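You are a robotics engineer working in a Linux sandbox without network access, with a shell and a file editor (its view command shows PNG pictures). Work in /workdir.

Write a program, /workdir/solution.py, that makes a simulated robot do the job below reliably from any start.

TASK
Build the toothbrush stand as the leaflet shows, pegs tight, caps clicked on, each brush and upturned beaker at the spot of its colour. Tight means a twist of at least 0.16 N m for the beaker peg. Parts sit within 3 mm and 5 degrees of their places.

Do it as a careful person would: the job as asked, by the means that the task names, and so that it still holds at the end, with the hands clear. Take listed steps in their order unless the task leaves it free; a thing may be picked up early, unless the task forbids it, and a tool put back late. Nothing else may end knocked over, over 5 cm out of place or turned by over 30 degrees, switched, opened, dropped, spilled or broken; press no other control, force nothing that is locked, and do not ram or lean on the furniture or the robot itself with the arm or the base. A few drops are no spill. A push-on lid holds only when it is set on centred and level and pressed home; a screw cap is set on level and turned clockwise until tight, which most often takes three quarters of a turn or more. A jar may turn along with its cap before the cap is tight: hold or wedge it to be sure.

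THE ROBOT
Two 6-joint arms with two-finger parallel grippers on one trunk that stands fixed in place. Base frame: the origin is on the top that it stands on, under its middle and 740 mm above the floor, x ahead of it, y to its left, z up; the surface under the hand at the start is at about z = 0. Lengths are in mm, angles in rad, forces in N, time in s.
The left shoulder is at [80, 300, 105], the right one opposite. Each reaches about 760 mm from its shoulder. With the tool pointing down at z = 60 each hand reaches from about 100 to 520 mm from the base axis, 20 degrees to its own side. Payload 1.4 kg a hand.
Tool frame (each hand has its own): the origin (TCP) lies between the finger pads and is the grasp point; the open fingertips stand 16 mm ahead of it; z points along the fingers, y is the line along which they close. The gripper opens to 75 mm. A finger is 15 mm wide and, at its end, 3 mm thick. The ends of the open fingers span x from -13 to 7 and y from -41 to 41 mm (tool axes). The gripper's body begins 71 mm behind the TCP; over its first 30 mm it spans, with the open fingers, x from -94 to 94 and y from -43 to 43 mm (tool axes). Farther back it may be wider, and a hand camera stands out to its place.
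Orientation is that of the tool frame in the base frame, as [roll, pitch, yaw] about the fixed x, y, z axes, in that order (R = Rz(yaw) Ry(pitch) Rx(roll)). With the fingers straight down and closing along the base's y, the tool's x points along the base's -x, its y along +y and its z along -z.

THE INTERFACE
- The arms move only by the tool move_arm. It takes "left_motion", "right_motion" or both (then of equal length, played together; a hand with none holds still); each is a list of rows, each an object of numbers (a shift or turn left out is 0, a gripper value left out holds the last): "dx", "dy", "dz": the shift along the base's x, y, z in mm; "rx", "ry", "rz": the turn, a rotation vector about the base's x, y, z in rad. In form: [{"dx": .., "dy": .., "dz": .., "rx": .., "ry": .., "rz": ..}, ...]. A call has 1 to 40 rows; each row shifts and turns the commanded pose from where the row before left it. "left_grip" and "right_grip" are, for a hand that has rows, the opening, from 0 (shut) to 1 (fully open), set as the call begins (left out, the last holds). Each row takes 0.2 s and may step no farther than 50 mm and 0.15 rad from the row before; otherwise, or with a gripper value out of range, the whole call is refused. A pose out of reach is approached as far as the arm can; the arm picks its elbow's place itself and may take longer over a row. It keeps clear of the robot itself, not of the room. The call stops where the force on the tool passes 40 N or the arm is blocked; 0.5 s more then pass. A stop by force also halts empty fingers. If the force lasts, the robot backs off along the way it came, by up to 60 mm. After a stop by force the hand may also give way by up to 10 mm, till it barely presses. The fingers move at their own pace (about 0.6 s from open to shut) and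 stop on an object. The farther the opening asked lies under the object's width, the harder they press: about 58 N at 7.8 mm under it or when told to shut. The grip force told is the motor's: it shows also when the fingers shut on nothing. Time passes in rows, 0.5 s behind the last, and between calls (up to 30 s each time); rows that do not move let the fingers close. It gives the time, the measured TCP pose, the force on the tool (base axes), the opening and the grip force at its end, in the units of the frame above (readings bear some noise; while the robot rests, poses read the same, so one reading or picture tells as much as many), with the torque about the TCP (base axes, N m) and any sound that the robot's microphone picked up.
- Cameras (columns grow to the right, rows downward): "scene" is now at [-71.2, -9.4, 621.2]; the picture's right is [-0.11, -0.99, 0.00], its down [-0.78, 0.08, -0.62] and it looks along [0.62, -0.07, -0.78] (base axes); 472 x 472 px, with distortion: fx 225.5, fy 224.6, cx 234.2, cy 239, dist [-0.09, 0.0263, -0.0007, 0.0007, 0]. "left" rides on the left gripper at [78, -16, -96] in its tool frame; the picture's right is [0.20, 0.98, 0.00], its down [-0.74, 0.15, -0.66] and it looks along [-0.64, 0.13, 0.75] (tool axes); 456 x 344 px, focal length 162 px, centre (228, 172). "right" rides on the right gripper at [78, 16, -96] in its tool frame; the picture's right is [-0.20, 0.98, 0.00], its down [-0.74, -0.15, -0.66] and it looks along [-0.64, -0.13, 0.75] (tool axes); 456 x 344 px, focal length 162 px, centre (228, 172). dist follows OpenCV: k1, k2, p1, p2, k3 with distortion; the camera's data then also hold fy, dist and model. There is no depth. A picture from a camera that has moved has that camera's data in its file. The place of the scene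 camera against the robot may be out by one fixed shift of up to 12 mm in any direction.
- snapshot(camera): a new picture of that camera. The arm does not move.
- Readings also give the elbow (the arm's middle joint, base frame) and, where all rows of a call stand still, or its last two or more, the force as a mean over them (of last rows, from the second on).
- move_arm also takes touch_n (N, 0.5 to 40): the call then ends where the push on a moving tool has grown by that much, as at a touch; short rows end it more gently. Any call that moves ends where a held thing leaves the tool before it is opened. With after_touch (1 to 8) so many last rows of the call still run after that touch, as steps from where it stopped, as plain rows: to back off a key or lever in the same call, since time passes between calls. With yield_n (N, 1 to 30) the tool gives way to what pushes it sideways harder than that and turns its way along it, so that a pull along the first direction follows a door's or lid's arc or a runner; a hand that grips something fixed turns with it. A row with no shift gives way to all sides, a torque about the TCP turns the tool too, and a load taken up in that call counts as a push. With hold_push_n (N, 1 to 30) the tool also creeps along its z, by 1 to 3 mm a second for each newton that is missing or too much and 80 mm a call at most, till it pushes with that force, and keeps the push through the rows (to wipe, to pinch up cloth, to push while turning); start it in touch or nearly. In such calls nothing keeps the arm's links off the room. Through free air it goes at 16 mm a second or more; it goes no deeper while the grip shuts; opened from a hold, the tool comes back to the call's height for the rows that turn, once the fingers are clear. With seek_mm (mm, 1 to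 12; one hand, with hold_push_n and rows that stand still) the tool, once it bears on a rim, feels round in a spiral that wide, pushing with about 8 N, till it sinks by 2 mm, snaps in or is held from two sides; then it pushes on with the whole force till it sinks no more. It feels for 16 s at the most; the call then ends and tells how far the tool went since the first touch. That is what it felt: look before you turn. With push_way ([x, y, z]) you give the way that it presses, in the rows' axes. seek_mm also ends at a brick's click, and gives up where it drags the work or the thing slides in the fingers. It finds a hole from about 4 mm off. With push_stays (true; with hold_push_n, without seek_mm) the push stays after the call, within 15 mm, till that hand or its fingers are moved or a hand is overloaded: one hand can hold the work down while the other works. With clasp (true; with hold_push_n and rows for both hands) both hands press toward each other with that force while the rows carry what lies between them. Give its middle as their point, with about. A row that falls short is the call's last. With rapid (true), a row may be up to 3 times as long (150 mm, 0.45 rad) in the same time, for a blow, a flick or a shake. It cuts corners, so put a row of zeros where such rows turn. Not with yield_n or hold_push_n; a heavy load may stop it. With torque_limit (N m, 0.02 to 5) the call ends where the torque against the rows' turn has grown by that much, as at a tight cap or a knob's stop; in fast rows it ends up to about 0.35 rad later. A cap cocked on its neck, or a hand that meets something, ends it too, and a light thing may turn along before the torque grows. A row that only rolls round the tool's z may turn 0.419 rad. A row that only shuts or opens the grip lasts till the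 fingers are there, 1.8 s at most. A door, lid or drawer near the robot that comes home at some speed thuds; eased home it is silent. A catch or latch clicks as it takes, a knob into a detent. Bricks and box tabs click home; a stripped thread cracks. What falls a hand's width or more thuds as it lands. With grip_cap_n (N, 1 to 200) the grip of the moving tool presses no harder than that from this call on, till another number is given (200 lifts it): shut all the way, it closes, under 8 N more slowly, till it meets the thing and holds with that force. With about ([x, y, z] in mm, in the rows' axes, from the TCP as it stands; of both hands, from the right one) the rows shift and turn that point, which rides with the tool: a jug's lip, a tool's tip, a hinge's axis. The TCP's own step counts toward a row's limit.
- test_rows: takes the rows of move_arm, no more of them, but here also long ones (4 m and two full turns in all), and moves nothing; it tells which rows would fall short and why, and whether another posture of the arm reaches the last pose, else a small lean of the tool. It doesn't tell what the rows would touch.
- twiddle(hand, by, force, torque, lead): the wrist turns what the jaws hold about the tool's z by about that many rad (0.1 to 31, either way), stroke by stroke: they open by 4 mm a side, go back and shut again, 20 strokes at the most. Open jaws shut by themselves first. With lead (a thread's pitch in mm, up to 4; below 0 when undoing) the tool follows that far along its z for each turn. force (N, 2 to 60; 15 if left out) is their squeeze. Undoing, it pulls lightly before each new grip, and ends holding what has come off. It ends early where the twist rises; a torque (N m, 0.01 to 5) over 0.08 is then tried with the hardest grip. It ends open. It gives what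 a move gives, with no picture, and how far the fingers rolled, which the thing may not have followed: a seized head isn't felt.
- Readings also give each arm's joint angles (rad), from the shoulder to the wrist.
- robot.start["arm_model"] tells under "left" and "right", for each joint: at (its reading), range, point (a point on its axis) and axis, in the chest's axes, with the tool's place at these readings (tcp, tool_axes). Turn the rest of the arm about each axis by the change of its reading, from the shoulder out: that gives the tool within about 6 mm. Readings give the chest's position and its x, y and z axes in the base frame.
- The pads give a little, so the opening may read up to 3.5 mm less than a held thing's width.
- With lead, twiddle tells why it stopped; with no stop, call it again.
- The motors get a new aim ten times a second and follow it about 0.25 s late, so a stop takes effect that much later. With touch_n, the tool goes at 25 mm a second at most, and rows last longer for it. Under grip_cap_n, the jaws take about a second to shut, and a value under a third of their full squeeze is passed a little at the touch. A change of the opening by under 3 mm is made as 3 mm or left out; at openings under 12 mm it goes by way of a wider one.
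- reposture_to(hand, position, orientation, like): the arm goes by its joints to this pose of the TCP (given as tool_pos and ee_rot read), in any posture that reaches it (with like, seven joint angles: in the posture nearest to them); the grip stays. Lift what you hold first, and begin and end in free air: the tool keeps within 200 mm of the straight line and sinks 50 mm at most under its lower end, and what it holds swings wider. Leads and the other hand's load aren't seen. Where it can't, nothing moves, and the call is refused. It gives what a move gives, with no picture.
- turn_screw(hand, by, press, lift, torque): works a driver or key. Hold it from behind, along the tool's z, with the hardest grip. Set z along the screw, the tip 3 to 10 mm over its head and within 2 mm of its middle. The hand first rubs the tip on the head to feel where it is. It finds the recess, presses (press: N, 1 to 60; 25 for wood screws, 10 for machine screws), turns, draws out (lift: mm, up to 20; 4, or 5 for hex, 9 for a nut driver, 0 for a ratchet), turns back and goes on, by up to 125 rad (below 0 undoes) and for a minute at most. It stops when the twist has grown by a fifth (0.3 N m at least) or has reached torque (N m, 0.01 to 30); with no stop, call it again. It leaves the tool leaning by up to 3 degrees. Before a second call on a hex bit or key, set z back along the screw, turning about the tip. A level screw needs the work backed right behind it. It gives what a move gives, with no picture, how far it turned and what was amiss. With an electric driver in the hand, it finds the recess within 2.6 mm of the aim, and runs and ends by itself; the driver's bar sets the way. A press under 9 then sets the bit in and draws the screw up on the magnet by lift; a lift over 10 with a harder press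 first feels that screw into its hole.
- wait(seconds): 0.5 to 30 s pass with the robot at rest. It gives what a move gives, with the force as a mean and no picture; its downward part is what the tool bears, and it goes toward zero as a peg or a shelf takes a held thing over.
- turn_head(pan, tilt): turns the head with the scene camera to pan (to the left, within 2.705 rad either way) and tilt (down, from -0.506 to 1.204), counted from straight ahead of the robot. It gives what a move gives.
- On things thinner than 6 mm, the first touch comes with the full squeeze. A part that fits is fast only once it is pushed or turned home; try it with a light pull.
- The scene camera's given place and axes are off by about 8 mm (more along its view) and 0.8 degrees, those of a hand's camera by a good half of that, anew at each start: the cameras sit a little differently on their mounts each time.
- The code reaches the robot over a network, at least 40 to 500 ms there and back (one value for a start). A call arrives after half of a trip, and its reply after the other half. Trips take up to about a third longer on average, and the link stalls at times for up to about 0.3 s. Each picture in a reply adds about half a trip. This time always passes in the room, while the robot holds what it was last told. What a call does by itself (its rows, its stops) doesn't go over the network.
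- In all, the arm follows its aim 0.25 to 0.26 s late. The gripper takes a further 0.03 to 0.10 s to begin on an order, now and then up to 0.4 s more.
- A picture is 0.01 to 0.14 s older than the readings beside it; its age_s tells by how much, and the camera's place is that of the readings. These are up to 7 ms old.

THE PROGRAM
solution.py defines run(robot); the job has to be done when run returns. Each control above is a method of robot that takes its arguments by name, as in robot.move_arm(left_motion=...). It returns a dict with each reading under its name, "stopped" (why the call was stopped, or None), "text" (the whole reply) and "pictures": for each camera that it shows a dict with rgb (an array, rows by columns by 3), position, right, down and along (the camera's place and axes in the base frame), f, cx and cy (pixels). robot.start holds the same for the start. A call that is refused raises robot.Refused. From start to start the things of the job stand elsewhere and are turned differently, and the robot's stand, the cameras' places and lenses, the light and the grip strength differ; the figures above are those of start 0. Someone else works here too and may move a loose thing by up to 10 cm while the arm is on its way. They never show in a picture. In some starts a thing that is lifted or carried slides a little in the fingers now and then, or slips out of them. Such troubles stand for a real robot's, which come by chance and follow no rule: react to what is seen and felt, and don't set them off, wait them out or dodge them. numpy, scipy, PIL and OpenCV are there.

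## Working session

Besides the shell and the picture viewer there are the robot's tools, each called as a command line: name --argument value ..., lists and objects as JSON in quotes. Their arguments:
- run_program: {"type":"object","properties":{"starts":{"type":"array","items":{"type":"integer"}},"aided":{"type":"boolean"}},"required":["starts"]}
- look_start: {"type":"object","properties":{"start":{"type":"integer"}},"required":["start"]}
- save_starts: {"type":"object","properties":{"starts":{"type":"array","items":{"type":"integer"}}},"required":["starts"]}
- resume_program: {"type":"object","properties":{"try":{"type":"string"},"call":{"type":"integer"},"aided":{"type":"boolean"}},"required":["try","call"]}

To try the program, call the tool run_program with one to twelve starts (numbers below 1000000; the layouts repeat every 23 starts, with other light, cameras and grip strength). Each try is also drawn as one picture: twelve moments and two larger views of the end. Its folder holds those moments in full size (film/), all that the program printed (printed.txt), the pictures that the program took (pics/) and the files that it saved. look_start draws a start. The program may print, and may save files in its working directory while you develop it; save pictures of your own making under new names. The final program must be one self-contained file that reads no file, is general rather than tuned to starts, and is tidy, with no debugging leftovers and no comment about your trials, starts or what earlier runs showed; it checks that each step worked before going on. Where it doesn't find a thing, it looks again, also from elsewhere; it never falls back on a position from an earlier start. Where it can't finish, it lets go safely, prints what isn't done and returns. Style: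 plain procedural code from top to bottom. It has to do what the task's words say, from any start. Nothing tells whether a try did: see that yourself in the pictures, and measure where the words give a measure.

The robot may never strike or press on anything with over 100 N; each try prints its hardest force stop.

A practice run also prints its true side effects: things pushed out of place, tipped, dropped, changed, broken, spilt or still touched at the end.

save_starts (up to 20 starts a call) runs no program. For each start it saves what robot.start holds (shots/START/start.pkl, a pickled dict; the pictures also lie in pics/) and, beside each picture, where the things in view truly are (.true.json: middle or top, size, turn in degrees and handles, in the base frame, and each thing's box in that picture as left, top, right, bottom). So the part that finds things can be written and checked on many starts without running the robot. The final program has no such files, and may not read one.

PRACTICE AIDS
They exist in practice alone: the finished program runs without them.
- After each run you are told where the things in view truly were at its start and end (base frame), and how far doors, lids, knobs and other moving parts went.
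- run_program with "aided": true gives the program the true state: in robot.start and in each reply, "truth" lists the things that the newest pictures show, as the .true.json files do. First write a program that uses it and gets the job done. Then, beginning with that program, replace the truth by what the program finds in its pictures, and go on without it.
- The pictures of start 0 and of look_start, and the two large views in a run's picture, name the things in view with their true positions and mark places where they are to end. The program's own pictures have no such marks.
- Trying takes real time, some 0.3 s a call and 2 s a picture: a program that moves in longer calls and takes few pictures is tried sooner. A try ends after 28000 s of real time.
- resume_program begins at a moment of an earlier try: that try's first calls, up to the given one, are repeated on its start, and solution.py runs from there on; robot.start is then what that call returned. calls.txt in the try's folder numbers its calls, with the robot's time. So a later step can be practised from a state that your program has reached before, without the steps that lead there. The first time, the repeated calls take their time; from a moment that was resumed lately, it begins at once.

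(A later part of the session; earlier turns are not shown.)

```bash
cd /workdir && cat dev/h.py; cat > /tmp/a.py <<'E'
import sys,pickle,glob,numpy as np
sys.path.insert(0,'/workdir')
import solution as S
np.set_printoptions(precision=1,suppress=True,linewidth=200)
for f in sorted(glob.glob('/workdir/runs/010_start0/st_*.pkl')):
    st,(cam,pic),first=pickle.load(open(f,'rb'))
    arm=st['arms'][0]
    r=S.solve(arm.shoulder,S.pose_in(arm.reply,'left'))
    c=S.solve(arm.shoulder,S.given_pose(pic)@S.inv(arm.given_mount))
    print(f[-8:-4],'aim-read',(arm.aim-r)*1e3,'cam-read',(c-r)*1e3,pic.get('age_s'))
print(arm.reply['text'])
E
python /tmp/a.py; sed -n 88,104p runs/010_start0/calls.txt
```

```text
import sys,glob,pickle,json,time,numpy as np,cv2
sys.path.insert(0,'/workdir/dev')
from mont import mont,snaps
np.set_printoptions(precision=2,suppress=True,linewidth=200)
def source(): return ''.join(open(f).read() for f in sorted(glob.glob('/workdir/src/*.py')))
def load():
    import types
    m=types.ModuleType('sol');open('/tmp/sol_cat.py','w').write(source());exec(compile(source(),'/tmp/sol_cat.py','exec'),m.__dict__);return m
def overlay(m,view,sc=2,balls=False,crop=None):
    im=cv2.resize(view.rgb.astype(np.uint8),None,fx=sc,fy=sc,interpolation=cv2.INTER_CUBIC);s=m.stage(view)
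    for t,p in s.things:
        if t.name=='stand' and not balls: continue
        e=m.visible_edges(view,s,t,p)
        if not len(e.pixels): continue
        off,f=m.match_edges(view,t.paint,e,1.5)
        for uv,o,k in zip(e.pixels,off,f): cv2.circle(im,tuple(map(int,np.round((uv+.5)*sc-.5))),1 if sc>2 else 0,(0,255,0) if k and abs(o)<.8 else (255,0,0),-1)
    if balls:
        for c,r in zip(s.centres,s.radii):
            if c[2]>30: cv2.circle(im,tuple(map(int,(m.pixels_of(view,c)+.5)*sc)),int(r/np.linalg.norm(c)*view.focal[0]*sc*np.linalg.norm(c)/c[2]),(255,255,0),1)
    return im[:int(crop*sc)] if crop else im
0073 aim-read [-2.3 17.1 -7.9  0.3 -8.3 12.5] cam-read [ 0.4  2.4 -4.   1.5  1.  -0.5] 0.048
0075 aim-read [ -5.9  21.8  12.1 -12.8  12.   -6.2] cam-read [ 0.6  1.7 -3.4  1.4  1.2 -0.2] 0.047
0085 aim-read [ -5.5 -26.3 -12.4   3.3  10.1  -7.9] cam-read [ 0.2  2.  -3.9  2.3 -0.2 -1.2] 0.027
0087 aim-read [ 5.3 17.1  4.  -3.2  9.8 -8.4] cam-read [ 0.7 -1.6  1.5 -2.  -0.1 -0.4] 0.032
0089 aim-read [  5.1  17.2  15.2 -13.3  10.8  11.3] cam-read [ 0.9  0.2  0.4 -1.1  0.3  0.3] 0.057
0096 aim-read [  6.2 -24.2  -1.3 -11.    8.6  -6.8] cam-read [ 0.9  0.  -0.7  0.3 -0.2 -0.9] 0.028
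0103 aim-read [ -0.7 -31.1   2.3  -1.    9.2  -6.4] cam-read [ 0.4  0.3 -1.4  0.4  0.3 -0.4] 0.052
0115 aim-read [  6.6  20.3 -14.3   6.1   0.6  10.6] cam-read [ 1.2  1.1 -4.5  2.1  0.5 -0.6] 0.027
0117 aim-read [  4.3 -18.    9.5   8.1  -5.1  10.9] cam-read [ 1.3  0.9 -0.7  0.5  0.4  0.2] 0.037
0119 aim-read [ -4.7  13.4  15.4 -12.8  10.8  -7.7] cam-read [ 0.8  0.3 -0.  -0.4 -0.  -0.2] 0.024
0129 aim-read [  6.4 -24.5 -11.9   3.6  -7.6  -4.3] cam-read [ 0.4  1.8 -2.8  1.2  0.1 -0.4] 0.028
0131 aim-read [  2.7  19.4 -10.3  -7.8 -10.1 -12.2] cam-read [ 2.1 -0.8  1.1 -1.8  1.2  0.4] 0.036
0133 aim-read [  9.  -24.3  10.7  -6.8  -8.9 -11.6] cam-read [ 1.6 -0.3  0.3 -0.7  0.6  0.1] 0.043
0140 aim-read [  7.7 -27.5  10.1  -5.4  10.3   8.4] cam-read [ 2.   1.  -2.6  0.9  1.   1.1] 0.034
0147 aim-read [  4.1   9.3  -5.   -1.  -12.6   4.3] cam-read [ 1.2 -0.9  0.3 -0.3  0.2 -0.4] 0.038
0159 aim-read [  0.6 -28.8   5.3  -0.5  -1.8  -8.5] cam-read [ 1.4  0.1 -1.6  1.3  1.   1. ] 0.031
0161 aim-read [  7.5 -17.    9.8 -12.1  -8.1  -9.6] cam-read [ 1.3 -3.4  3.9 -4.1  0.7 -0.6] 0.029
0163 aim-read [  3.2  13.2   9.9 -10.8   4.1   4.5] cam-read [ 0.2 -2.   3.2 -3.2  0.4 -1.4] 0.032
0173 aim-read [ -2.8 -26.  -10.3   4.8 -11.1   7.6] cam-read [ 0.7 -1.4  1.9 -1.9  0.3 -0.3] 0.046
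0175 aim-read [ -1.2  13.9 -11.1   6.1   0.3  14.3] cam-read [ 0.8 -0.9  1.9 -1.6  0.6  0.5] 0.053
0177 aim-read [ -1.   25.2 -12.4   6.1  10.8  -8.6] cam-read [ 0.5 -0.4  0.2 -1.2  0.4 -1.2] 0.037
0184 aim-read [ -5.8 -31.9  -9.5  -0.7  -3.3  -6.8] cam-read [ 0.3 -2.4  4.6 -3.3 -0.  -0.8] 0.032
0191 aim-read [ -5.   23.3 -16.6  12.   -8.4   6.7] cam-read [ 1.  -1.4  2.7 -1.9 -0.2 -0.5] 0.052
0203 aim-read [  7.  -32.2  -9.6   7.6  11.2  11. ] cam-read [ 0.8 -1.4  3.4 -2.8 -0.1  0.5] 0.037
time_s: 351.8
left_tool_pos: [256.7, -114.8, 153.7]
left_ee_rot: [-3.134, 0.37, 1.842]
left_force: [-0.8, -0.6, -3.0]
left_mean force: [-0.69, -0.72, -2.86]
left_wrist_torque: [-0.03, -0.1, 0.05]
left_finger_gap: 32.4
left_grasp_force: 0.0
left_joint angles: [1.119, 0.616, 0.0, 0.901, 1.262, 1.499, -0.171]
left_elbow: [135.1, 145.1, 320.0]
right_tool_pos: [269.1, -412.3, 317.4]
right_ee_rot: [-3.138, 0.82, 2.646]
right_force: [-0.3, -0.8, 0.6]
right_mean force: [0.0, -0.07, -0.12]
right_wrist_torque: [-0.02, 0.04, 0.03]
right_finger_gap: 74.9
right_grasp_force: 0.0
right_joint angles: [-0.489, -0.447, 0.0, 1.517, 1.253, 1.58, 0.005]
right_elbow: [-22.9, -256.0, 343.0]
left joints allow a turn about the tool's z of: [1.92, -2.269]
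chest position: [0.2, 0.1, 105.0]
chest axes: [[1.0, 0.0, 0.0], [0.0, 1.0, 0.0], [0.0, 0.0, 1.0]]
head pan, tilt: [-0.105, 0.902]
88 203.7 s move_arm
89 203.8 s snapshot
90 205.3 s move_arm
91 206.5 s move_arm
92 207.7 s move_arm
93 209.0 s move_arm
94 210.2 s move_arm
95 211.4 s move_arm
96 211.6 s snapshot
97 213.0 s move_arm
98 214.2 s move_arm
99 215.5 s move_arm
100 216.9 s move_arm
101 218.1 s move_arm
102 219.3 s move_arm
103 219.4 s snapshot
104 221.2 s move_arm
```

```bash
cd /workdir && cat > /tmp/a.py <<'E'
import sys,pickle,glob,numpy as np
sys.path.insert(0,'/workdir')
import solution as S
np.set_printoptions(precision=2,suppress=True,linewidth=200)
for f in sorted(glob.glob('/workdir/runs/010_start0/st_*.pkl'))[::2]:
    st,(cam,pic),first=pickle.load(open(f,'rb'))
    arm=st['arms'][0]
    T=S.pose_in(arm.reply,'left');C=S.given_pose(pic)@S.inv(arm.given_mount)
    r=S.solve(arm.shoulder,T)
    j=np.array(arm.reply['left_joint angles'])
    print(f[-8:-4],S.untwist(S.inv(T)@C)*[1,1,1,1e3,1e3,1e3],'base',C[:3,3]-T[:3,3],'jr',(r-[j[0],j[1],j[3],j[4],j[5]-np.pi/2,j[6]])*1e3)
print({k:v for k,v in pic.items() if k!='rgb'});print({k:v for k,v in arm.reply.items() if k.startswith('left')})
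E
python /tmp/a.py; cat dev/e2.py | head -50
```

```text
0073 [-0.15  0.44  0.05  0.21 -0.95 -0.81] base [ 0.45 -0.11 -0.07] jr [-435.69   -0.93   -1.45    0.84  -47.96 2560.02]
0085 [ 0.02  0.28 -0.15  0.39  0.34 -1.35] base [0.29 0.04 0.14] jr [-456.72   -1.01   -0.07   -1.08  -27.45 2538.22]
0089 [ 0.02  0.35  0.19  0.07 -0.61 -0.6 ] base [ 0.35  0.03 -0.2 ] jr [-2185.19    -0.44    -0.25     1.4     27.02   946.36]
0103 [-0.15  0.16 -0.19 -0.03 -0.74 -0.69] base [ 0.17 -0.15  0.19] jr [-2187.08    -0.4      0.3      0.19    35.66   945.59]
0117 [ 0.27  0.25  0.14  0.83  0.18 -1.06] base [ 0.17  0.33 -0.13] jr [-851.92   -0.74    0.56   -0.36  -28.28 1748.71]
0129 [-0.15  0.33 -0.08  0.27  0.03 -0.77] base [ 0.36 -0.06  0.07] jr [-858.41   -1.77    2.67   -0.71  -17.32 1741.57]
0133 [ 0.06  0.45  0.01  0.39 -0.93 -1.54] base [ 0.42  0.18 -0.01] jr [-1940.85    -1.27     0.59    -0.78   -14.95   673.62]
0147 [ 0.18  0.33 -0.21 -0.12 -0.85 -1.62] base [0.28 0.25 0.21] jr [-1925.56    -0.03    -0.48     0.62    -5.84   698.94]
0161 [-0.07  0.24  0.07  1.74 -2.73 -2.5 ] base [ 0.02  0.26 -0.04] jr [-504.22    1.15   -1.37    2.02 -413.39 -976.5 ]
0173 [-0.01  0.15  0.08  0.62 -1.1  -1.19] base [-0.01  0.16 -0.07] jr [-432.69    0.73   -0.66    0.98 -384.72 -890.3 ]
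0177 [-0.27  0.17 -0.09 -0.01 -1.45 -1.56] base [ 0.23 -0.17  0.17] jr [-2261.99    -1.73     3.05     0.06   133.21   311.  ]
0191 [ 0.19  0.47 -0.   -0.68 -0.55 -1.34] base [ 0.41  0.3  -0.07] jr [-2265.33     0.88    -0.47    -0.14   134.55   317.92]
{'position': array([217.5, -39.4, 167.1]), 'right': array([ 0.9 ,  0.44, -0.08]), 'down': array([ 0.26, -0.38,  0.89]), 'along': array([ 0.36, -0.81, -0.46]), 'f': 162.5, 'cx': 228.0, 'cy': 172.0, 'age_s': 0.052}
{'left_tool_pos': [261.5, -140.1, 106.9], 'left_ee_rot': [-3.138, 0.386, 1.838], 'left_force': [-3.3, 6.8, -2.4], 'left_mean force': [-2.4, 5.57, -1.93], 'left_wrist_torque': [-0.09, 0.0, 0.05], 'left_finger_gap': 17.5, 'left_grasp_force': 58.1, 'left_joint angles': [1.133, 0.675, 0.0, 0.995, 1.091, 1.504, -0.159], 'left_elbow': [139.0, 132.0, 311.2], "left joints allow a turn about the tool's z of": [1.92, -2.269]}
def run(robot):
    A={h:Arm(robot,h) for h in SG}
    for h,a in A.items():
        sg=SG[h]
        p=a.cmd[:3,3].copy(); yaw=np.arctan2(p[1]+300*sg,p[0]-60)
        a.sync([p[0],p[1],140],a.cmd[:3,:3])
        a.go([p[0],p[1],260],tool(yaw,0.7))
    def view(a,aim,dist,dyaw,tilt,side=0,fw=-0.25,up=True):
        aim=np.array(aim,float);az=np.arctan2(aim[1]+300*SG[a.h],aim[0]-60)
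        R=tool(az+dyaw,tilt,side);d=R@np.array([fw,0,1]);d/=np.linalg.norm(d)
        p=aim-d*dist-R@[78,0,-96]
        r=a.go(p,R)
        if r is None: return
        a.last=robot.wait(seconds=0.5);a.snap()
    def high(a,az,r=250):
        a.go([60+r*np.cos(az),-300*SG[a.h]+r*np.sin(az),290],tool(az,0.7))
    l,r=A['left'],A['right']
    # left: peg, caps, posts, dish
    high(l,0.1)
    for dy,t,s in((0,0,0),(1.2,0,0),(-1.2,0,0),(1.3,.3,0),(0,-.2,0)): view(l,[276,324,16],170,dy,t,s)
    for dy,t in((0,0),(1,0.2),(-.5,0)): view(l,[272,191,9],160,dy,t)
    high(l,-0.3)
    for dy,t,s in((0,.4,0),(0.0,.7,0),(.7,.6,0),(-.7,.6,0),(0,.25,0)): view(l,[378,215,75],250,dy,t,s)
    high(l,-0.65)
    for dy,t,s in((0,0,0),(-.6,.2,0),(0,.3,0)): view(l,[416,31,10],175,dy,t,s)
    high(l,-0.65);high(l,0)
    # right: beakers, bridge, brushes
    high(r,-0.87)
    for dy,t in((0,.1),(0,.4),(-.7,.4)): view(r,[230,-504,60],220,dy,t)
    high(r,-0.87,200);high(r,0.1,190)
    for dy,t,fw in((0,.6,-.1),(0,.9,-.1),(.5,.8,-.1),(-.5,.8,-.1)): view(r,[365,-375,110],290,dy,t,0,fw)
    high(r,0.4,200)
    for dy,t in((0,0.05),(.7,.2),(1.2,.1)): view(r,[433,-171,10],190,dy,t)
    high(r,0.6,230)
    for dy,t in((0,0),(0,.3),(.8,.2)): view(r,[258,-190,20],170,dy,t)
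    # hand seen by the other hand
    high(r,0.8,230)
    l.go([230,170,190],tool(-1.3,0.85))
    for yaw in(-0.5,0.3,1.0,1.9,2.7):
        r.go([280,-70,90],tool(yaw,0.0));r.last=robot.wait(seconds=0.5);r.snap();l.last=r.last;l.snap();l.snap('scene')
    r.go([280,-70,90],tool(.3,0));r.path([r.cmd]*3,grip=0);l.snap();r.snap()
    for g in(.15,.3,.5,.75,1):
        r.path([r.cmd]*4,grip=g);r.snap()
    save()
```

```bash
cd /workdir && cat > dev/x2.py <<'E'
LOG=[]
def both(aims,tag,snaps=False,**opt):
    kw={}
    for arm,A in zip(world.arms,aims):
        rows=[]
        for pose in chain(arm.shoulder,np.array(A))[6]:
            step=np.r_[pose[:3,3]-arm.command[:3,3],untwist(pose@inv(arm.command))[3:]]
            rows.append(dict(zip(("dx","dy","dz","rx","ry","rz"),step.tolist())));arm.command=pose
        kw[arm.side+'_motion']=rows
    r=world.robot.move_arm(**kw,**opt)
    for arm in world.arms: note(arm,r)
    pics={a.side:world.robot.snapshot(camera=a.side)['pictures'][a.side] for a in world.arms} if snaps else None
    LOG.append((tag,np.array(aims),{k:v for k,v in r.items() if k!='pictures'},pics))
def rd(): return np.array([solve(a.shoulder,pose_in(a.reply,a.side)) for a in world.arms])
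def cur(): return np.array([a.aim for a in world.arms])
def ramp(to,n,zeros=1):
    c=cur();return np.concatenate([np.linspace(c,to,n+1)[1:],[to]*zeros if zeros else np.zeros((0,2,6))]).transpose(1,0,2)
def _run(robot):
    set_up(robot)
    for arm in world.arms: rise(arm)
    home=np.array([[-0.3,0.1,1.35,1.3,0,0],[0.3,0.1,1.35,1.3,0,0]])
    both(ramp(home,14),'go')
    m=np.zeros((2,6));m[0,0]=1;m[1,4]=2
    for d in [2]*9+[-2]*15+[2]*12: both(ramp(cur()+m*d*1e-3,1,0),'A0',True)
    sg=np.array([1,1,-1,1,-1,1])*FRICTION/0.015
    for d in [3]*14+[-3]*24+[3]*18: both(ramp(cur()+sg*d*1e-3,1,0),'A')
    F=np.array([7,22,13,10,10,10])*1e-3
    for i in range(30):
        n=(1,3,8)[i%3];dr=RANDOM.choice([-1,1],(2,6))
        both(ramp(rd()+dr*(F+RANDOM.uniform(-3e-3,6e-3,(2,6))),n),'B%d'%n)
        if i%5==0: both(ramp(cur(),1,10),'D')
    for i in range(16):
        c=home+RANDOM.uniform(-8e-3,8e-3,(2,6));k=1+i%2;n=(6,10)[i//2%2]
        amp=np.linspace(1.8,0.6,n)*(-1)**np.arange(n)
        A=[c+a*F*[1,1,-1,1,1,1] for a in amp for _ in range(k)]+[c,c]
        both(np.array(A).transpose(1,0,2),'C%d_%d'%(k,n))
    pickle.dump(LOG,open('log.pkl','wb'))
E
python dev/build.py exp=x2.py nokeep
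```

```text
(no output)
```

run_program --starts '[0,1]'

```text
start 0: the program ran to its end; ended at 220 s after 219 calls; force stops 0; side effects: none; picture: runs/011_start0/film.png
truly, at the start (base frame, mm): drip dish middle [486.0, 249.0, 10.0], turned 94.0 degrees; brush bridge middle [436.0, -156.0, 6.0], turned 128.0 degrees; bamboo post middle [378.0, 243.0, 65.0], turned -90.0 degrees; bamboo post middle [378.0, 187.0, 65.0], turned -90.0 degrees; green beaker middle [374.0, -525.0, 43.0], turned -119.0 degrees; orange beaker middle [231.0, -334.0, 43.0], turned 126.0 degrees; red toothbrush middle [365.0, -355.0, 97.0], turned -90.0 degrees; yellow toothbrush middle [365.0, -435.0, 97.0], turned -90.0 degrees; pink toothbrush middle [365.0, -315.0, 97.0], turned -90.0 degrees; black toothbrush middle [365.0, -395.0, 97.0], turned -90.0 degrees; post cap middle [132.0, 37.0, 9.0], turned 167.0 degrees; beaker peg middle [163.0, 344.0, 16.0], turned 74.0 degrees; post cap middle [181.0, 238.0, 9.0], turned 179.0 degrees; beaker peg middle [375.0, 317.0, 16.0], turned -45.0 degrees; mouthwash bottle middle [703.0, 470.0, 107.0], turned -95.0 degrees; lid middle [703.0, 470.0, 202.0], turned -95.0 degrees
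truly, at the end (base frame, mm): drip dish middle [486.0, 249.0, 10.0], turned 94.0 degrees; brush bridge middle [436.0, -156.0, 6.0], turned 128.0 degrees; bamboo post middle [378.0, 243.0, 65.0], turned -90.0 degrees; bamboo post middle [378.0, 187.0, 65.0], turned -90.0 degrees; green beaker middle [374.0, -525.0, 43.0], turned -119.0 degrees; orange beaker middle [231.0, -334.0, 43.0], turned 126.0 degrees; red toothbrush middle [365.0, -355.0, 97.0], turned -90.0 degrees; yellow toothbrush middle [365.0, -435.0, 97.0], turned -90.0 degrees; pink toothbrush middle [365.0, -315.0, 97.0], turned -90.0 degrees; black toothbrush middle [365.0, -395.0, 97.0], turned -90.0 degrees; post cap middle [132.0, 37.0, 9.0], turned 167.0 degrees; beaker peg middle [163.0, 344.0, 16.0], turned 74.0 degrees; post cap middle [181.0, 238.0, 9.0], turned 179.0 degrees; beaker peg middle [375.0, 317.0, 16.0], turned -45.0 degrees; stand foot middle [258.0, -60.0, 16.0], turned -90.0 degrees; leaflet middle [650.0, -28.0, 133.0], turned -87.0 degrees
END t=220 cpu=2

start 1: the program ran to its end; ended at 229 s after 204 calls; force stops 0; side effects: none; picture: runs/011_start1/film.png
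truly, at the start (base frame, mm): drip dish middle [450.0, 70.0, 10.0], turned 63.0 degrees; brush bridge middle [450.0, -171.0, 6.0], turned -60.0 degrees; bamboo post middle [378.0, 193.0, 65.0], turned -90.0 degrees; bamboo post middle [378.0, 137.0, 65.0], turned -90.0 degrees; green beaker middle [293.0, -606.0, 43.0], turned -120.0 degrees; orange beaker middle [216.0, -361.0, 43.0], turned -138.0 degrees; red toothbrush middle [365.0, -405.0, 97.0], turned -90.0 degrees; yellow toothbrush middle [365.0, -485.0, 97.0], turned -90.0 degrees; pink toothbrush middle [365.0, -365.0, 97.0], turned -90.0 degrees; black toothbrush middle [365.0, -445.0, 97.0], turned -90.0 degrees; post cap middle [284.0, 155.0, 9.0], turned -88.0 degrees; beaker peg middle [205.0, 370.0, 16.0], turned -170.0 degrees; post cap middle [143.0, 222.0, 9.0], turned -115.0 degrees; beaker peg middle [325.0, 313.0, 16.0], turned -108.0 degrees; mouthwash bottle middle [703.0, 420.0, 107.0], turned -95.0 degrees; lid middle [703.0, 420.0, 202.0], turned -95.0 degrees
truly, at the end (base frame, mm): drip dish middle [450.0, 70.0, 10.0], turned 63.0 degrees; brush bridge middle [450.0, -171.0, 6.0], turned -60.0 degrees; bamboo post middle [378.0, 193.0, 65.0], turned -90.0 degrees; bamboo post middle [378.0, 137.0, 65.0], turned -90.0 degrees; orange beaker middle [216.0, -361.0, 43.0], turned -138.0 degrees; red toothbrush middle [365.0, -405.0, 97.0], turned -90.0 degrees; yellow toothbrush middle [365.0, -485.0, 97.0], turned -90.0 degrees; pink toothbrush middle [365.0, -365.0, 97.0], turned -90.0 degrees; black toothbrush middle [365.0, -445.0, 97.0], turned -90.0 degrees; post cap middle [284.0, 155.0, 9.0], turned -88.0 degrees; beaker peg middle [205.0, 370.0, 16.0], turned -170.0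 degrees; post cap middle [143.0, 222.0, 9.0], turned -115.0 degrees; beaker peg middle [325.0, 313.0, 16.0], turned -108.0 degrees; stand foot middle [258.0, -110.0, 16.0], turned -90.0 degrees; leaflet middle [670.0, -171.0, 133.0], turned -89.0 degrees; lid middle [703.0, 420.0, 202.0], turned -95.0 degrees
Traceback (most recent call last):
  File "solution.py", line 1572, in run
    _run(Counted(robot, 0))
    ~~~~^^^^^^^^^^^^^^^^^^^
  File "solution.py", line 1633, in _run
    both(np.array(A).transpose(1,0,2),'C%d_%d'%(k,n))
    ~~~~^^^^^^^^^^^^^^^^^^^^^^^^^^^^^^^^^^^^^^^^^^^^^
  File "solution.py", line 1607, in both
    r=world.robot.move_arm(**kw,**opt)
  File "solution.py", line 1511, in call
    reply = getattr(self.robot, name)(**kw)
Refused: row 1 steps farther than a row can; nothing moved

END t=228 cpu=2
```

```bash
cd /workdir; cat > dev/an10.py <<'E'
import sys,pickle,numpy as np
sys.path.insert(0,'/workdir/dev')
from h import *
import matplotlib;matplotlib.use('Agg');import matplotlib.pyplot as plt
S=load()
L=pickle.load(open('/workdir/runs/011_start0/log.pkl','rb'))
sh=[S.shift(60,300,105),S.shift(60,-300,105)]
R=np.array([[S.solve(sh[k],S.pose_in(l[2],s)) for k,s in enumerate(('left','right'))] for l in L])*1e3
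A=np.array([l[1][:,-1] for l in L])*1e3
T=np.array([l[0] for l in L])
fig,ax=plt.subplots(6,2,figsize=(16,12))
for k in range(2):
  for j in range(6):
    ax[j,k].plot(A[:,k,j]-A[0,k,j],'.-',lw=.5,ms=3);ax[j,k].plot(R[:,k,j]-A[0,k,j],'.-',lw=.7,ms=3);ax[j,k].grid()
plt.tight_layout();plt.savefig('/workdir/v/servo.png',dpi=90)
E
python -c "import matplotlib" && python dev/an10.py
```

```text
Traceback (most recent call last):
  File "<string>", line 1, in <module>
    import matplotlib
ModuleNotFoundError: No module named 'matplotlib'
```

```bash
cd /workdir && cat > dev/plot.py <<'E'
import numpy as np,cv2
COL=[(200,60,0),(0,0,220),(0,150,0),(0,140,220),(160,0,160),(90,90,90)]
def panel(series,w=700,h=190,title='',dots=False):
    im=np.full((h,w,3),255,np.uint8)
    series=[(np.arange(len(s)),np.array(s)) if not isinstance(s,tuple) else (np.array(s[0]),np.array(s[1])) for s in series]
    x=np.concatenate([s[0] for s in series]);y=np.concatenate([s[1] for s in series])
    x0,x1,y0,y1=np.nanmin(x),np.nanmax(x)+1e-9,np.nanmin(y),np.nanmax(y)+1e-9
    P=lambda a,b:(int(40+(a-x0)/(x1-x0)*(w-48)),int(h-16-(b-y0)/(y1-y0)*(h-24)))
    def ticks(a,b):
        s=10**np.floor(np.log10((b-a)/4));s*=[1,2,5,10][np.searchsorted([1.5,3.5,7.5],(b-a)/4/s)];return np.arange(np.ceil(a/s),np.floor(b/s)+1)*s
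    for t in ticks(y0,y1): cv2.line(im,P(x0,t),P(x1,t),(220,220,220));cv2.putText(im,'%g'%round(t,6),(2,P(x0,t)[1]+4),0,.36,(0,0,0))
    for t in ticks(x0,x1): cv2.line(im,P(t,y0),P(t,y1),(220,220,220));cv2.putText(im,'%g'%round(t,6),(P(t,y0)[0]-8,h-3),0,.36,(0,0,0))
    for (a,b),c in zip(series,COL):
        p=[P(u,v) for u,v in zip(a,b) if np.isfinite(v)]
        for q in p: cv2.circle(im,q,2 if dots else 1,c,-1)
        if not dots:
            for q,r in zip(p,p[1:]): cv2.line(im,q,r,c)
    cv2.putText(im,title,(48,16),0,.45,(0,0,0));return im
def grid(ims,cols,f): 
    ims=ims+[ims[0]*0+255]*(-len(ims)%cols)
    cv2.imwrite(f,np.vstack([np.hstack(ims[i:i+cols]) for i in range(0,len(ims),cols)]))
E
cat > dev/an10.py <<'E'
import sys,pickle,numpy as np
sys.path.insert(0,'/workdir/dev')
from h import *
from plot import *
S=load()
L=pickle.load(open('/workdir/runs/011_start0/log.pkl','rb'))
sh=[S.shift(60,300,105),S.shift(60,-300,105)]
R=np.array([[S.solve(sh[k],S.pose_in(l[2],s)) for k,s in enumerate(('left','right'))] for l in L])*1e3
A=np.array([l[1][:,-1] for l in L])*1e3
T=np.array([l[0] for l in L])
if __name__=='__main__':
  grid([panel([A[:,k,j]-A[0,k,j],R[:,k,j]-A[0,k,j]],title='arm%d j%d'%(k,j)) for j in range(6) for k in range(2)],2,'/workdir/v/servo.png')
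E
python dev/an10.py
```

```text
(no output)
```

View /workdir/v/servo.png

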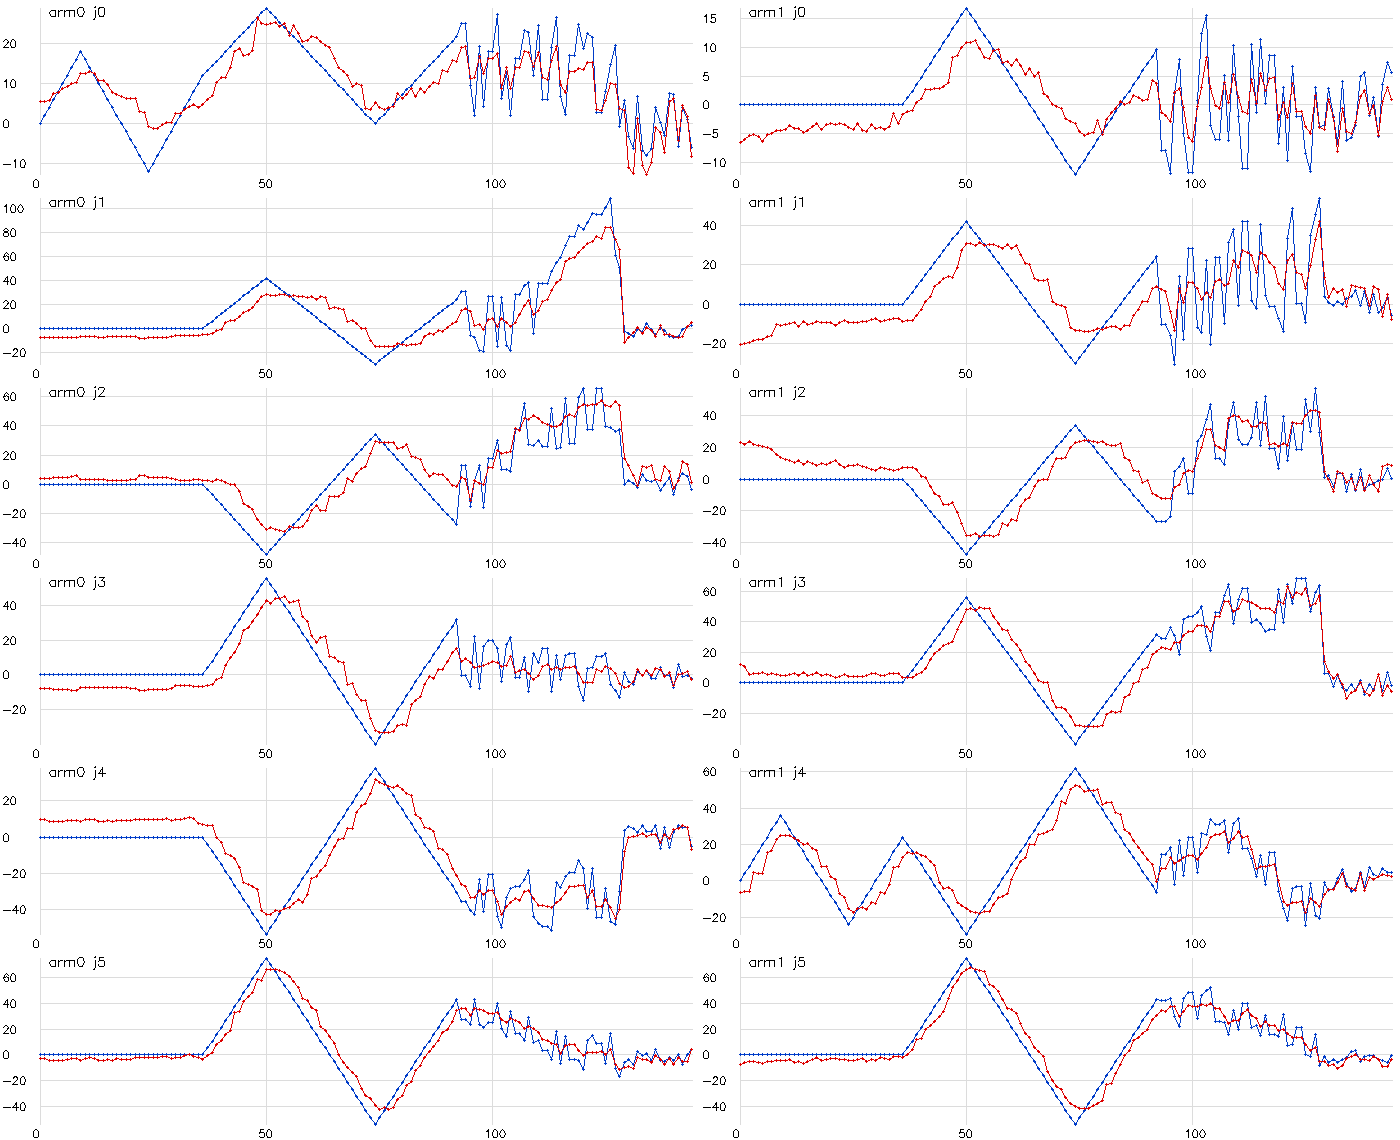

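```bash
cd /workdir && cat > dev/an11.py <<'E'
from an10 import *
np.set_printoptions(precision=1)
for i in range(len(L)):
    if T[i][0]=='C': print(T[i],(R-A)[i,0],(R-A)[i,1])
C=np.array([t[0]=='C' for t in T]);print((R-A)[C].std(0))
for tag in('B1','B3','B8'):
    print(tag)
    k=np.flatnonzero(T==tag)
    for j in range(6):
        d=np.sign(A[k,:,j]-R[k-1,:,j]).ravel();push=(A[k,:,j]-R[k-1,:,j]).ravel();lag=(A[k,:,j]-R[k,:,j]).ravel()
        print(j,'push',(push*d)[d>0].mean().round(1),'lag+ %.1f %.1f  lag- %.1f %.1f'%(lag[d>0].mean(),lag[d>0].std(),lag[d<0].mean(),lag[d<0].std()))
k=np.flatnonzero(T=='D')
for i in k: print('D',(A-R)[i-1,0],(R[i]-R[i-1])[0])
# picture motion
ims=[]
for a,(s,j) in enumerate((('left',0),('right',4))):
    k=np.flatnonzero(T=='A0');g=[cv2.cvtColor(L[i][3][s]['rgb'],cv2.COLOR_RGB2GRAY) for i in k]
    m=np.zeros_like(g[0]);m[:170]=1
    p=cv2.goodFeaturesToTrack(g[0],200,.02,6,mask=m)
    F=np.array([cv2.calcOpticalFlowPyrLK(g[0],x,p,None)[0]-p for x in g])[:,:,0].reshape(len(k),-1)
    F=F[:,np.abs(F).max(0)<12];u,sv,vt=np.linalg.svd(F-F.mean(0),full_matrices=False);z=u[:,0]*sv[0];print(sv[:5])
    z*=np.sign(np.corrcoef(z,R[k,a,j])[0,1])
    ims+=[panel([(R[k,a,j]-R[k[0],a,j],z)],h=400,title='picture vs reading'),panel([(A[k,a,j]-R[k,a,j],z/z.std()*R[k,a,j].std()-R[k,a,j]+R[k,a,j].mean())],h=400,title='pic-reading vs aim-reading')]
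grid(ims,2,'/workdir/v/servo.png')
E
cd dev; python an11.py
```

```text
C1_6 [ -2.6  -9.   17.8  -8.8 -11.4  -4.6] [-0.7  9.6  3.9  8.  -6.8 -4. ]
C2_6 [-7.8 -3.3 10.7 -3.2 -6.1 -5.8] [-1.8  2.4 -2.6  1.3  0.5 -2.4]
C1_10 [-6.2  3.   5.4  1.8 -4.8 -3.2] [-0.1  8.1 -3.6  5.4 -0.1 -3.7]
C2_10 [-5.5  1.9  0.8  1.3 -1.8 -4.5] [-1.5  4.5  1.2  1.  -2.1 -5. ]
C1_6 [-3.8 -1.4  5.2  0.1 -4.2 -2.9] [-4.8  7.7  0.   1.7 -2.1 -4.9]
C2_6 [-4.6 -3.2  9.1 -0.2 -2.8 -5. ] [ 1.6 -3.8  5.8 -5.2 -1.6 -1. ]
C1_10 [-3.6 -0.5 10.9  1.3 -2.  -1.4] [ 0.7  5.5 -2.5 -5.   1.6 -4.1]
C2_10 [-5.  -1.2  0.4  6.  -5.2 -4.4] [ 0.5  2.1  1.1  0.1 -1.3 -3.4]
C1_6 [-2.7  2.7  6.9 -1.1  3.2  0.6] [-3.5  9.  -4.8 -1.5 -0.6  1.1]
C2_6 [-4.2 -3.6 12.  -0.3 -3.8 -2.7] [-3.1  1.9 -0.4  2.5 -1.9 -2.2]
C1_10 [-2.1  1.4  4.   1.9  5.4 -0.6] [ 0.5  3.7  5.3 -6.7 -5.8 -4. ]
C2_10 [-0.9  0.9  4.3  1.3  1.7 -3. ] [-1.3  4.  -0.7 -0.7 -2.6 -1.1]
C1_6 [ 1.5 -1.5 -1.2 -5.8 -1.6 -2.4] [ 0.3 11.7 -7.4 -0.2 -0.3  0. ]
C2_6 [ 0.4 -5.8  7.7  2.1  1.   2.3] [-2.8 -4.7  8.2 -3.5 -3.1 -4.3]
C1_10 [ 0.8 -0.4  7.8  2.3  0.3 -5.6] [-4.3  1.4  2.4 -8.4 -1.8 -2.9]
C2_10 [-2.2  3.2  5.1 -1.  -1.7 -0.1] [-4.8 -1.6  8.3 -3.8 -2.5 -2.9]
[[2.5 3.3 4.7 3.4 3.9 2.3]
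 [2.  4.6 4.4 4.2 2.1 1.7]]
B1
0 push 8.4 lag+ 5.4 2.8  lag- -6.2 1.8
1 push 24.2 lag+ 17.6 5.0  lag- -19.7 2.4
2 push 15.2 lag+ 7.6 5.9  lag- -15.0 1.2
3 push 12.0 lag+ 8.8 1.7  lag- -8.4 2.9
4 push 12.0 lag+ 8.9 2.5  lag- -7.7 2.0
5 push 11.6 lag+ 9.2 2.7  lag- -7.7 2.1
B3
0 push 8.6 lag+ 5.0 2.8  lag- -4.0 2.8
1 push 24.2 lag+ 15.9 3.4  lag- -17.8 3.1
2 push 14.6 lag+ 11.0 4.7  lag- -12.9 5.5
3 push 12.1 lag+ 9.6 3.6  lag- -10.7 3.4
4 push 10.4 lag+ 8.0 1.8  lag- -7.6 2.7
5 push 10.4 lag+ 8.0 1.8  lag- -9.4 2.6
B8
0 push 7.6 lag+ 3.8 2.9  lag- -4.6 3.0
1 push 23.9 lag+ 16.9 3.0  lag- -17.7 3.1
2 push 16.4 lag+ 8.4 4.2  lag- -13.1 4.2
3 push 10.8 lag+ 7.9 3.8  lag- -9.3 2.5
4 push 10.7 lag+ 7.7 1.6  lag- -8.0 2.2
5 push 12.0 lag+ 9.6 1.6  lag- -7.2 2.2
D [ 5.9 16.2  8.4 -8.4 -9.6 -8.6] [ 0.1  1.7 -1.   1.3 -1.   0.1]
D [ 1.6 19.   6.8 13.2  8.9 -7.2] [ 0.1  0.6  0.6  0.8 -0.   0.1]
D [  2.3  23.3  -0.5  -2.8   6.6 -10.2] [ 0.   6.4 -1.5  1.1 -0.8 -1.8]
D [ -5.6  14.6 -16.5  10.5 -11.4  -8.1] [-0.5  0.9 -1.8  1.  -0.2 -0.5]
D [  4.2  18.4 -19.8   8.3   7.8 -11.6] [ 0.2  0.9 -1.4  0.6  0.   0.2]
D [-0.8 18.5 11.3  7.1 -6.1  7.1] [-0.2 -1.1  2.5 -1.5  0.2  0.8]
[77.2 34.4  7.5  4.6  2.3]
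[259.4  96.7  27.2  23.3  12.6]
```

View /workdir/v/servo.png

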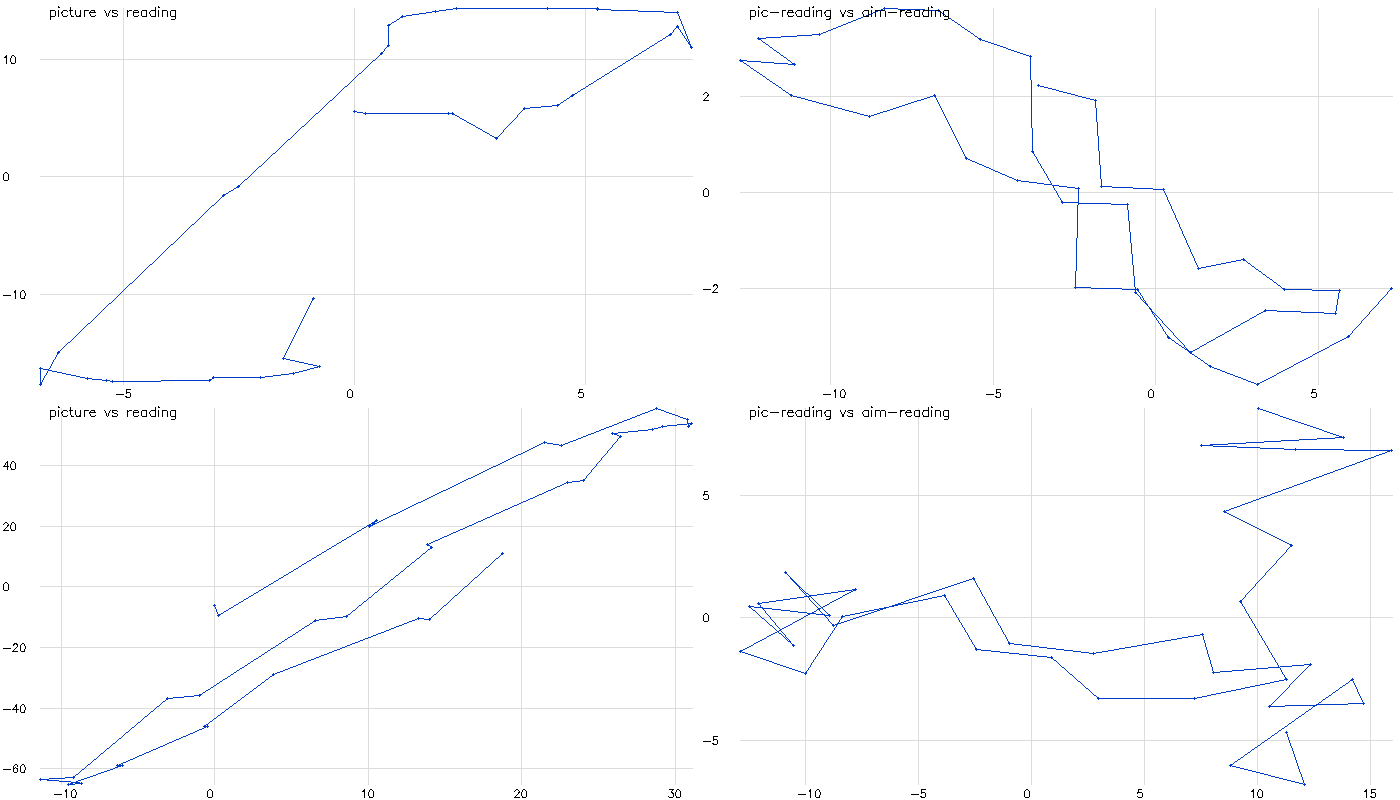

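```bash
cd /workdir && cat > dev/an12.py <<'E'
from an10 import *
np.set_printoptions(precision=2)
ims=[]
for k,s in enumerate(('left','right')):
    tau=[]
    for i,l in enumerate(L):
        fr=S.chain(sh[k],R[i,k]/1e3);p=fr[6][:3,3]
        F=np.array(l[2][s+'_force']);M=np.array(l[2][s+'_wrist_torque'])
        tau.append([fr[j][:3,S.AXES[j]]@(M+np.cross((p-fr[j][:3,3])/1e3,F)) for j in range(6)])
    tau=np.array(tau)
    for j in range(6):
        d=(A-R)[:,k,j];c=np.polyfit(d/1e3,tau[:,j],1);print(s,j,c,np.std(tau[:,j]-np.polyval(c,d/1e3)).round(3))
        ims.append(panel([(d,tau[:,j])],w=450,h=250,dots=True,title='%s j%d'%(s,j)))
grid(ims,3,'/workdir/v/servo.png')
E
cd dev; python an12.py
```

```text
left 0 [-23.54   0.02] 0.19
left 1 [11.5   0.06] 0.448
left 2 [-84.44  -0.15] 0.596
left 3 [48.1   0.05] 0.588
left 4 [-7.24 -0.01] 0.12
left 5 [-5.7  -0.01] 0.043
right 0 [-35.32  -0.  ] 0.188
right 1 [17.54  0.2 ] 0.4
right 2 [-93.2  -0.1] 0.552
right 3 [37.72  0.27] 0.778
right 4 [-8.16  0.03] 0.124
right 5 [-6.15 -0.01] 0.045
```

View /workdir/v/servo.png

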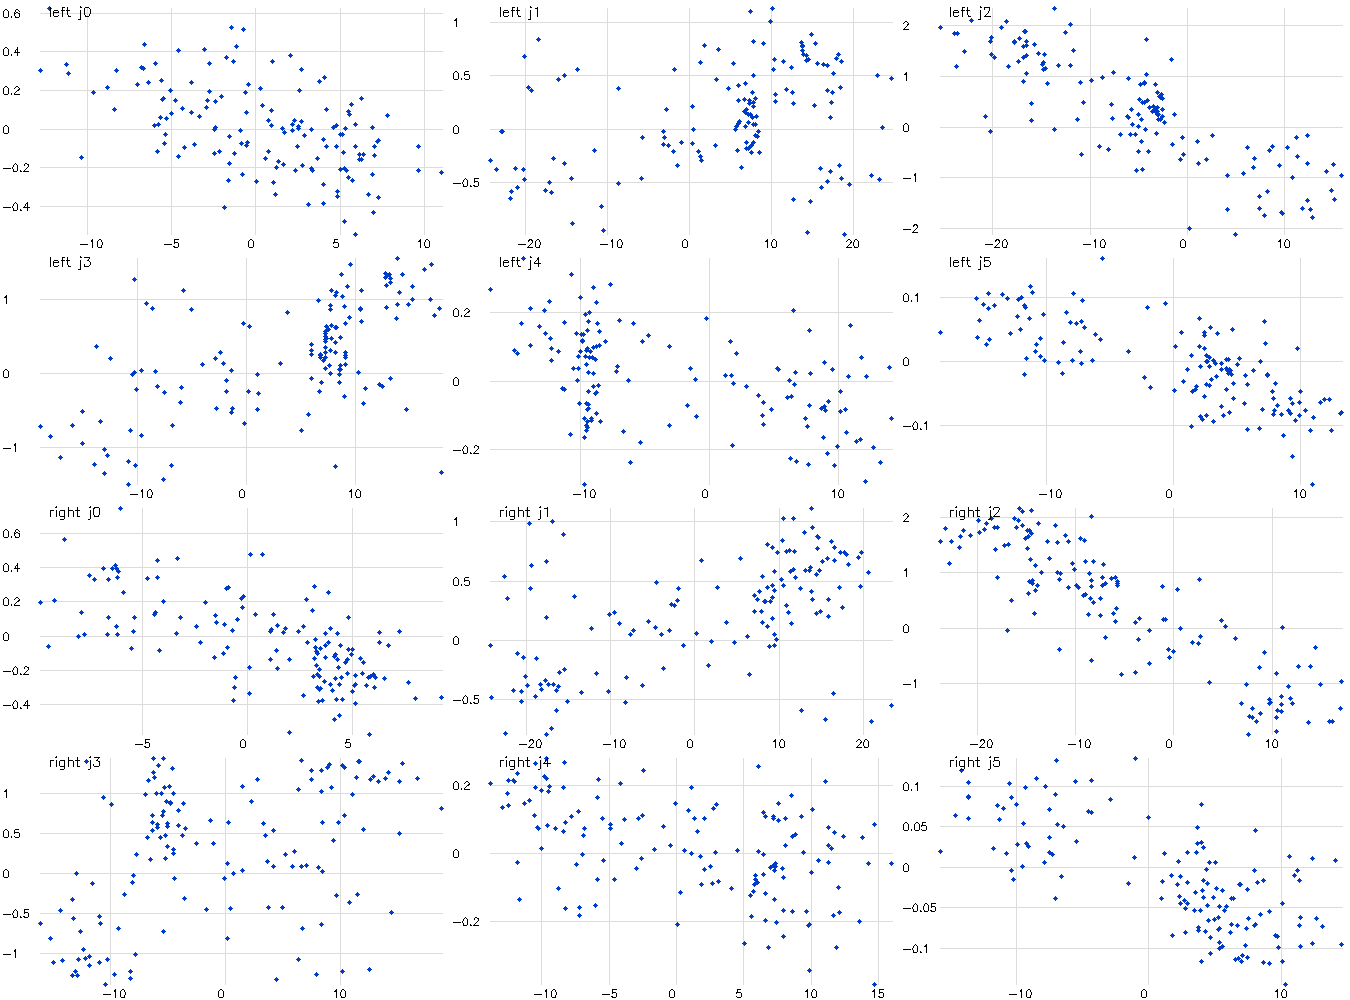

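```bash
cd /workdir && cat > dev/st.py <<'E'
"""st.py run n1 n2 ...: replays saved studies and draws the overlay after each"""
from h import *
S=load()
def restore(f):
    import __main__
    st,(cam,pic),first=pickle.load(open(f,'rb'))
    S.world.__dict__.update(st)
    for t in S.world.things:
        t.kind=S.KINDS[t.name];t.solids,t.points=t.kind.solids,t.kind.points
    cov=S.world.covariance.copy();err=[a.errors.copy() for a in S.world.arms]
    v=S.view_of(cam,pic);S.world.covariance=cov
    for a,e in zip(S.world.arms,err): a.errors=e
    return v,first
if __name__=='__main__':
    A=dict(a.split('=') for a in sys.argv[2:] if '=' in a);ims=[]
    sc=int(A.get('sc',2));x0,y0,x1,y1=map(int,A.get('crop','60,0,400,240').split(','))
    for n in [a for a in sys.argv[2:] if '=' not in a]:
        v,first=restore('/workdir/runs/%s/st_%04d.pkl'%(sys.argv[1],int(n)))
        if 'pre' not in A: S.study(v,first)
        im=overlay(S,v,sc) if 'raw' not in A else cv2.resize(v.rgb.astype(np.uint8),None,fx=sc,fy=sc,interpolation=cv2.INTER_CUBIC)
        im=im[y0*sc:y1*sc,x0*sc:x1*sc].copy();cv2.putText(im,n,(4,14),0,.5,(255,255,255));ims.append(im)
    c=int(A.get('cols',2));ims+=[ims[0]*0]*(-len(ims)%c)
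    cv2.imwrite('/workdir/v/st.png',np.vstack([np.hstack(ims[i:i+c]) for i in range(0,len(ims),c)])[...,::-1])
E
cd dev; python st.py 010_start0 140 177 184 191 sc=4 crop=150,90,310,210
```

```text
  look left foot10/1 leaf10/0 hold!5/0 post8/1 dish8/0 cap8/0
  look left foot9/1 leaf10/0 post8/2 brus!4/0 brid9/1 dish8/1 beak10/0Traceback (most recent call last):
  File "/workdir/dev/st.py", line 20, in <module>
    im=overlay(S,v,sc) if 'raw' not in A else cv2.resize(v.rgb.astype(np.uint8),None,fx=sc,fy=sc,interpolation=cv2.INTER_CUBIC)
       ~~~~~~~^^^^^^^^
  File "/workdir/dev/h.py", line 15, in overlay
    off,f=m.match_edges(view,t.paint,e,1.5)
          ~~~~~~~~~~~~~^^^^^^^^^^^^^^^^^^^^
  File "/tmp/sol_cat.py", line 620, in match_edges
    painted = lookup(likeness(view, paint), line)
                     ~~~~~~~~^^^^^^^^^^^^^
  File "/tmp/sol_cat.py", line 492, in likeness
    low, high = np.array(PAINTS[paint], np.float32).T
                         ~~~~~~^^^^^^^
KeyError: None
```

View /workdir/v/st.png

```text
The path /workdir/v/st.png does not exist. Please provide a valid path.
```

```bash
cd /workdir/dev && sed -i "s/if t.name=='stand' and not balls: continue/if t.paint is None or t.name in('mast','pedestal'): continue/" h.py && python st.py 010_start0 140 177 184 191 sc=4 crop=150,70,310,190 && cp ../v/st.png ../v/st1.png && python st.py 010_start0 140 177 184 191 sc=4 crop=150,70,310,190 raw=1 >/dev/null
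```

```text
  look left foot10/1 leaf10/0 hold!5/0 post8/1 dish8/0 cap8/0
  look left foot9/1 leaf10/0 post8/2 brus!4/0 brid9/1 dish8/1 beak10/0
  look left foot10/1 leaf10/0 post8/3 brus!5/0 brid9/0 dish8/1 beak10/1
    shifted brush [-0.1   1.57  0.13  0.    0.    0.12]
  look left foot9/1 leaf10/0 post8/2 brus6/1 brid9/1 dish8/1 beak10/0
```

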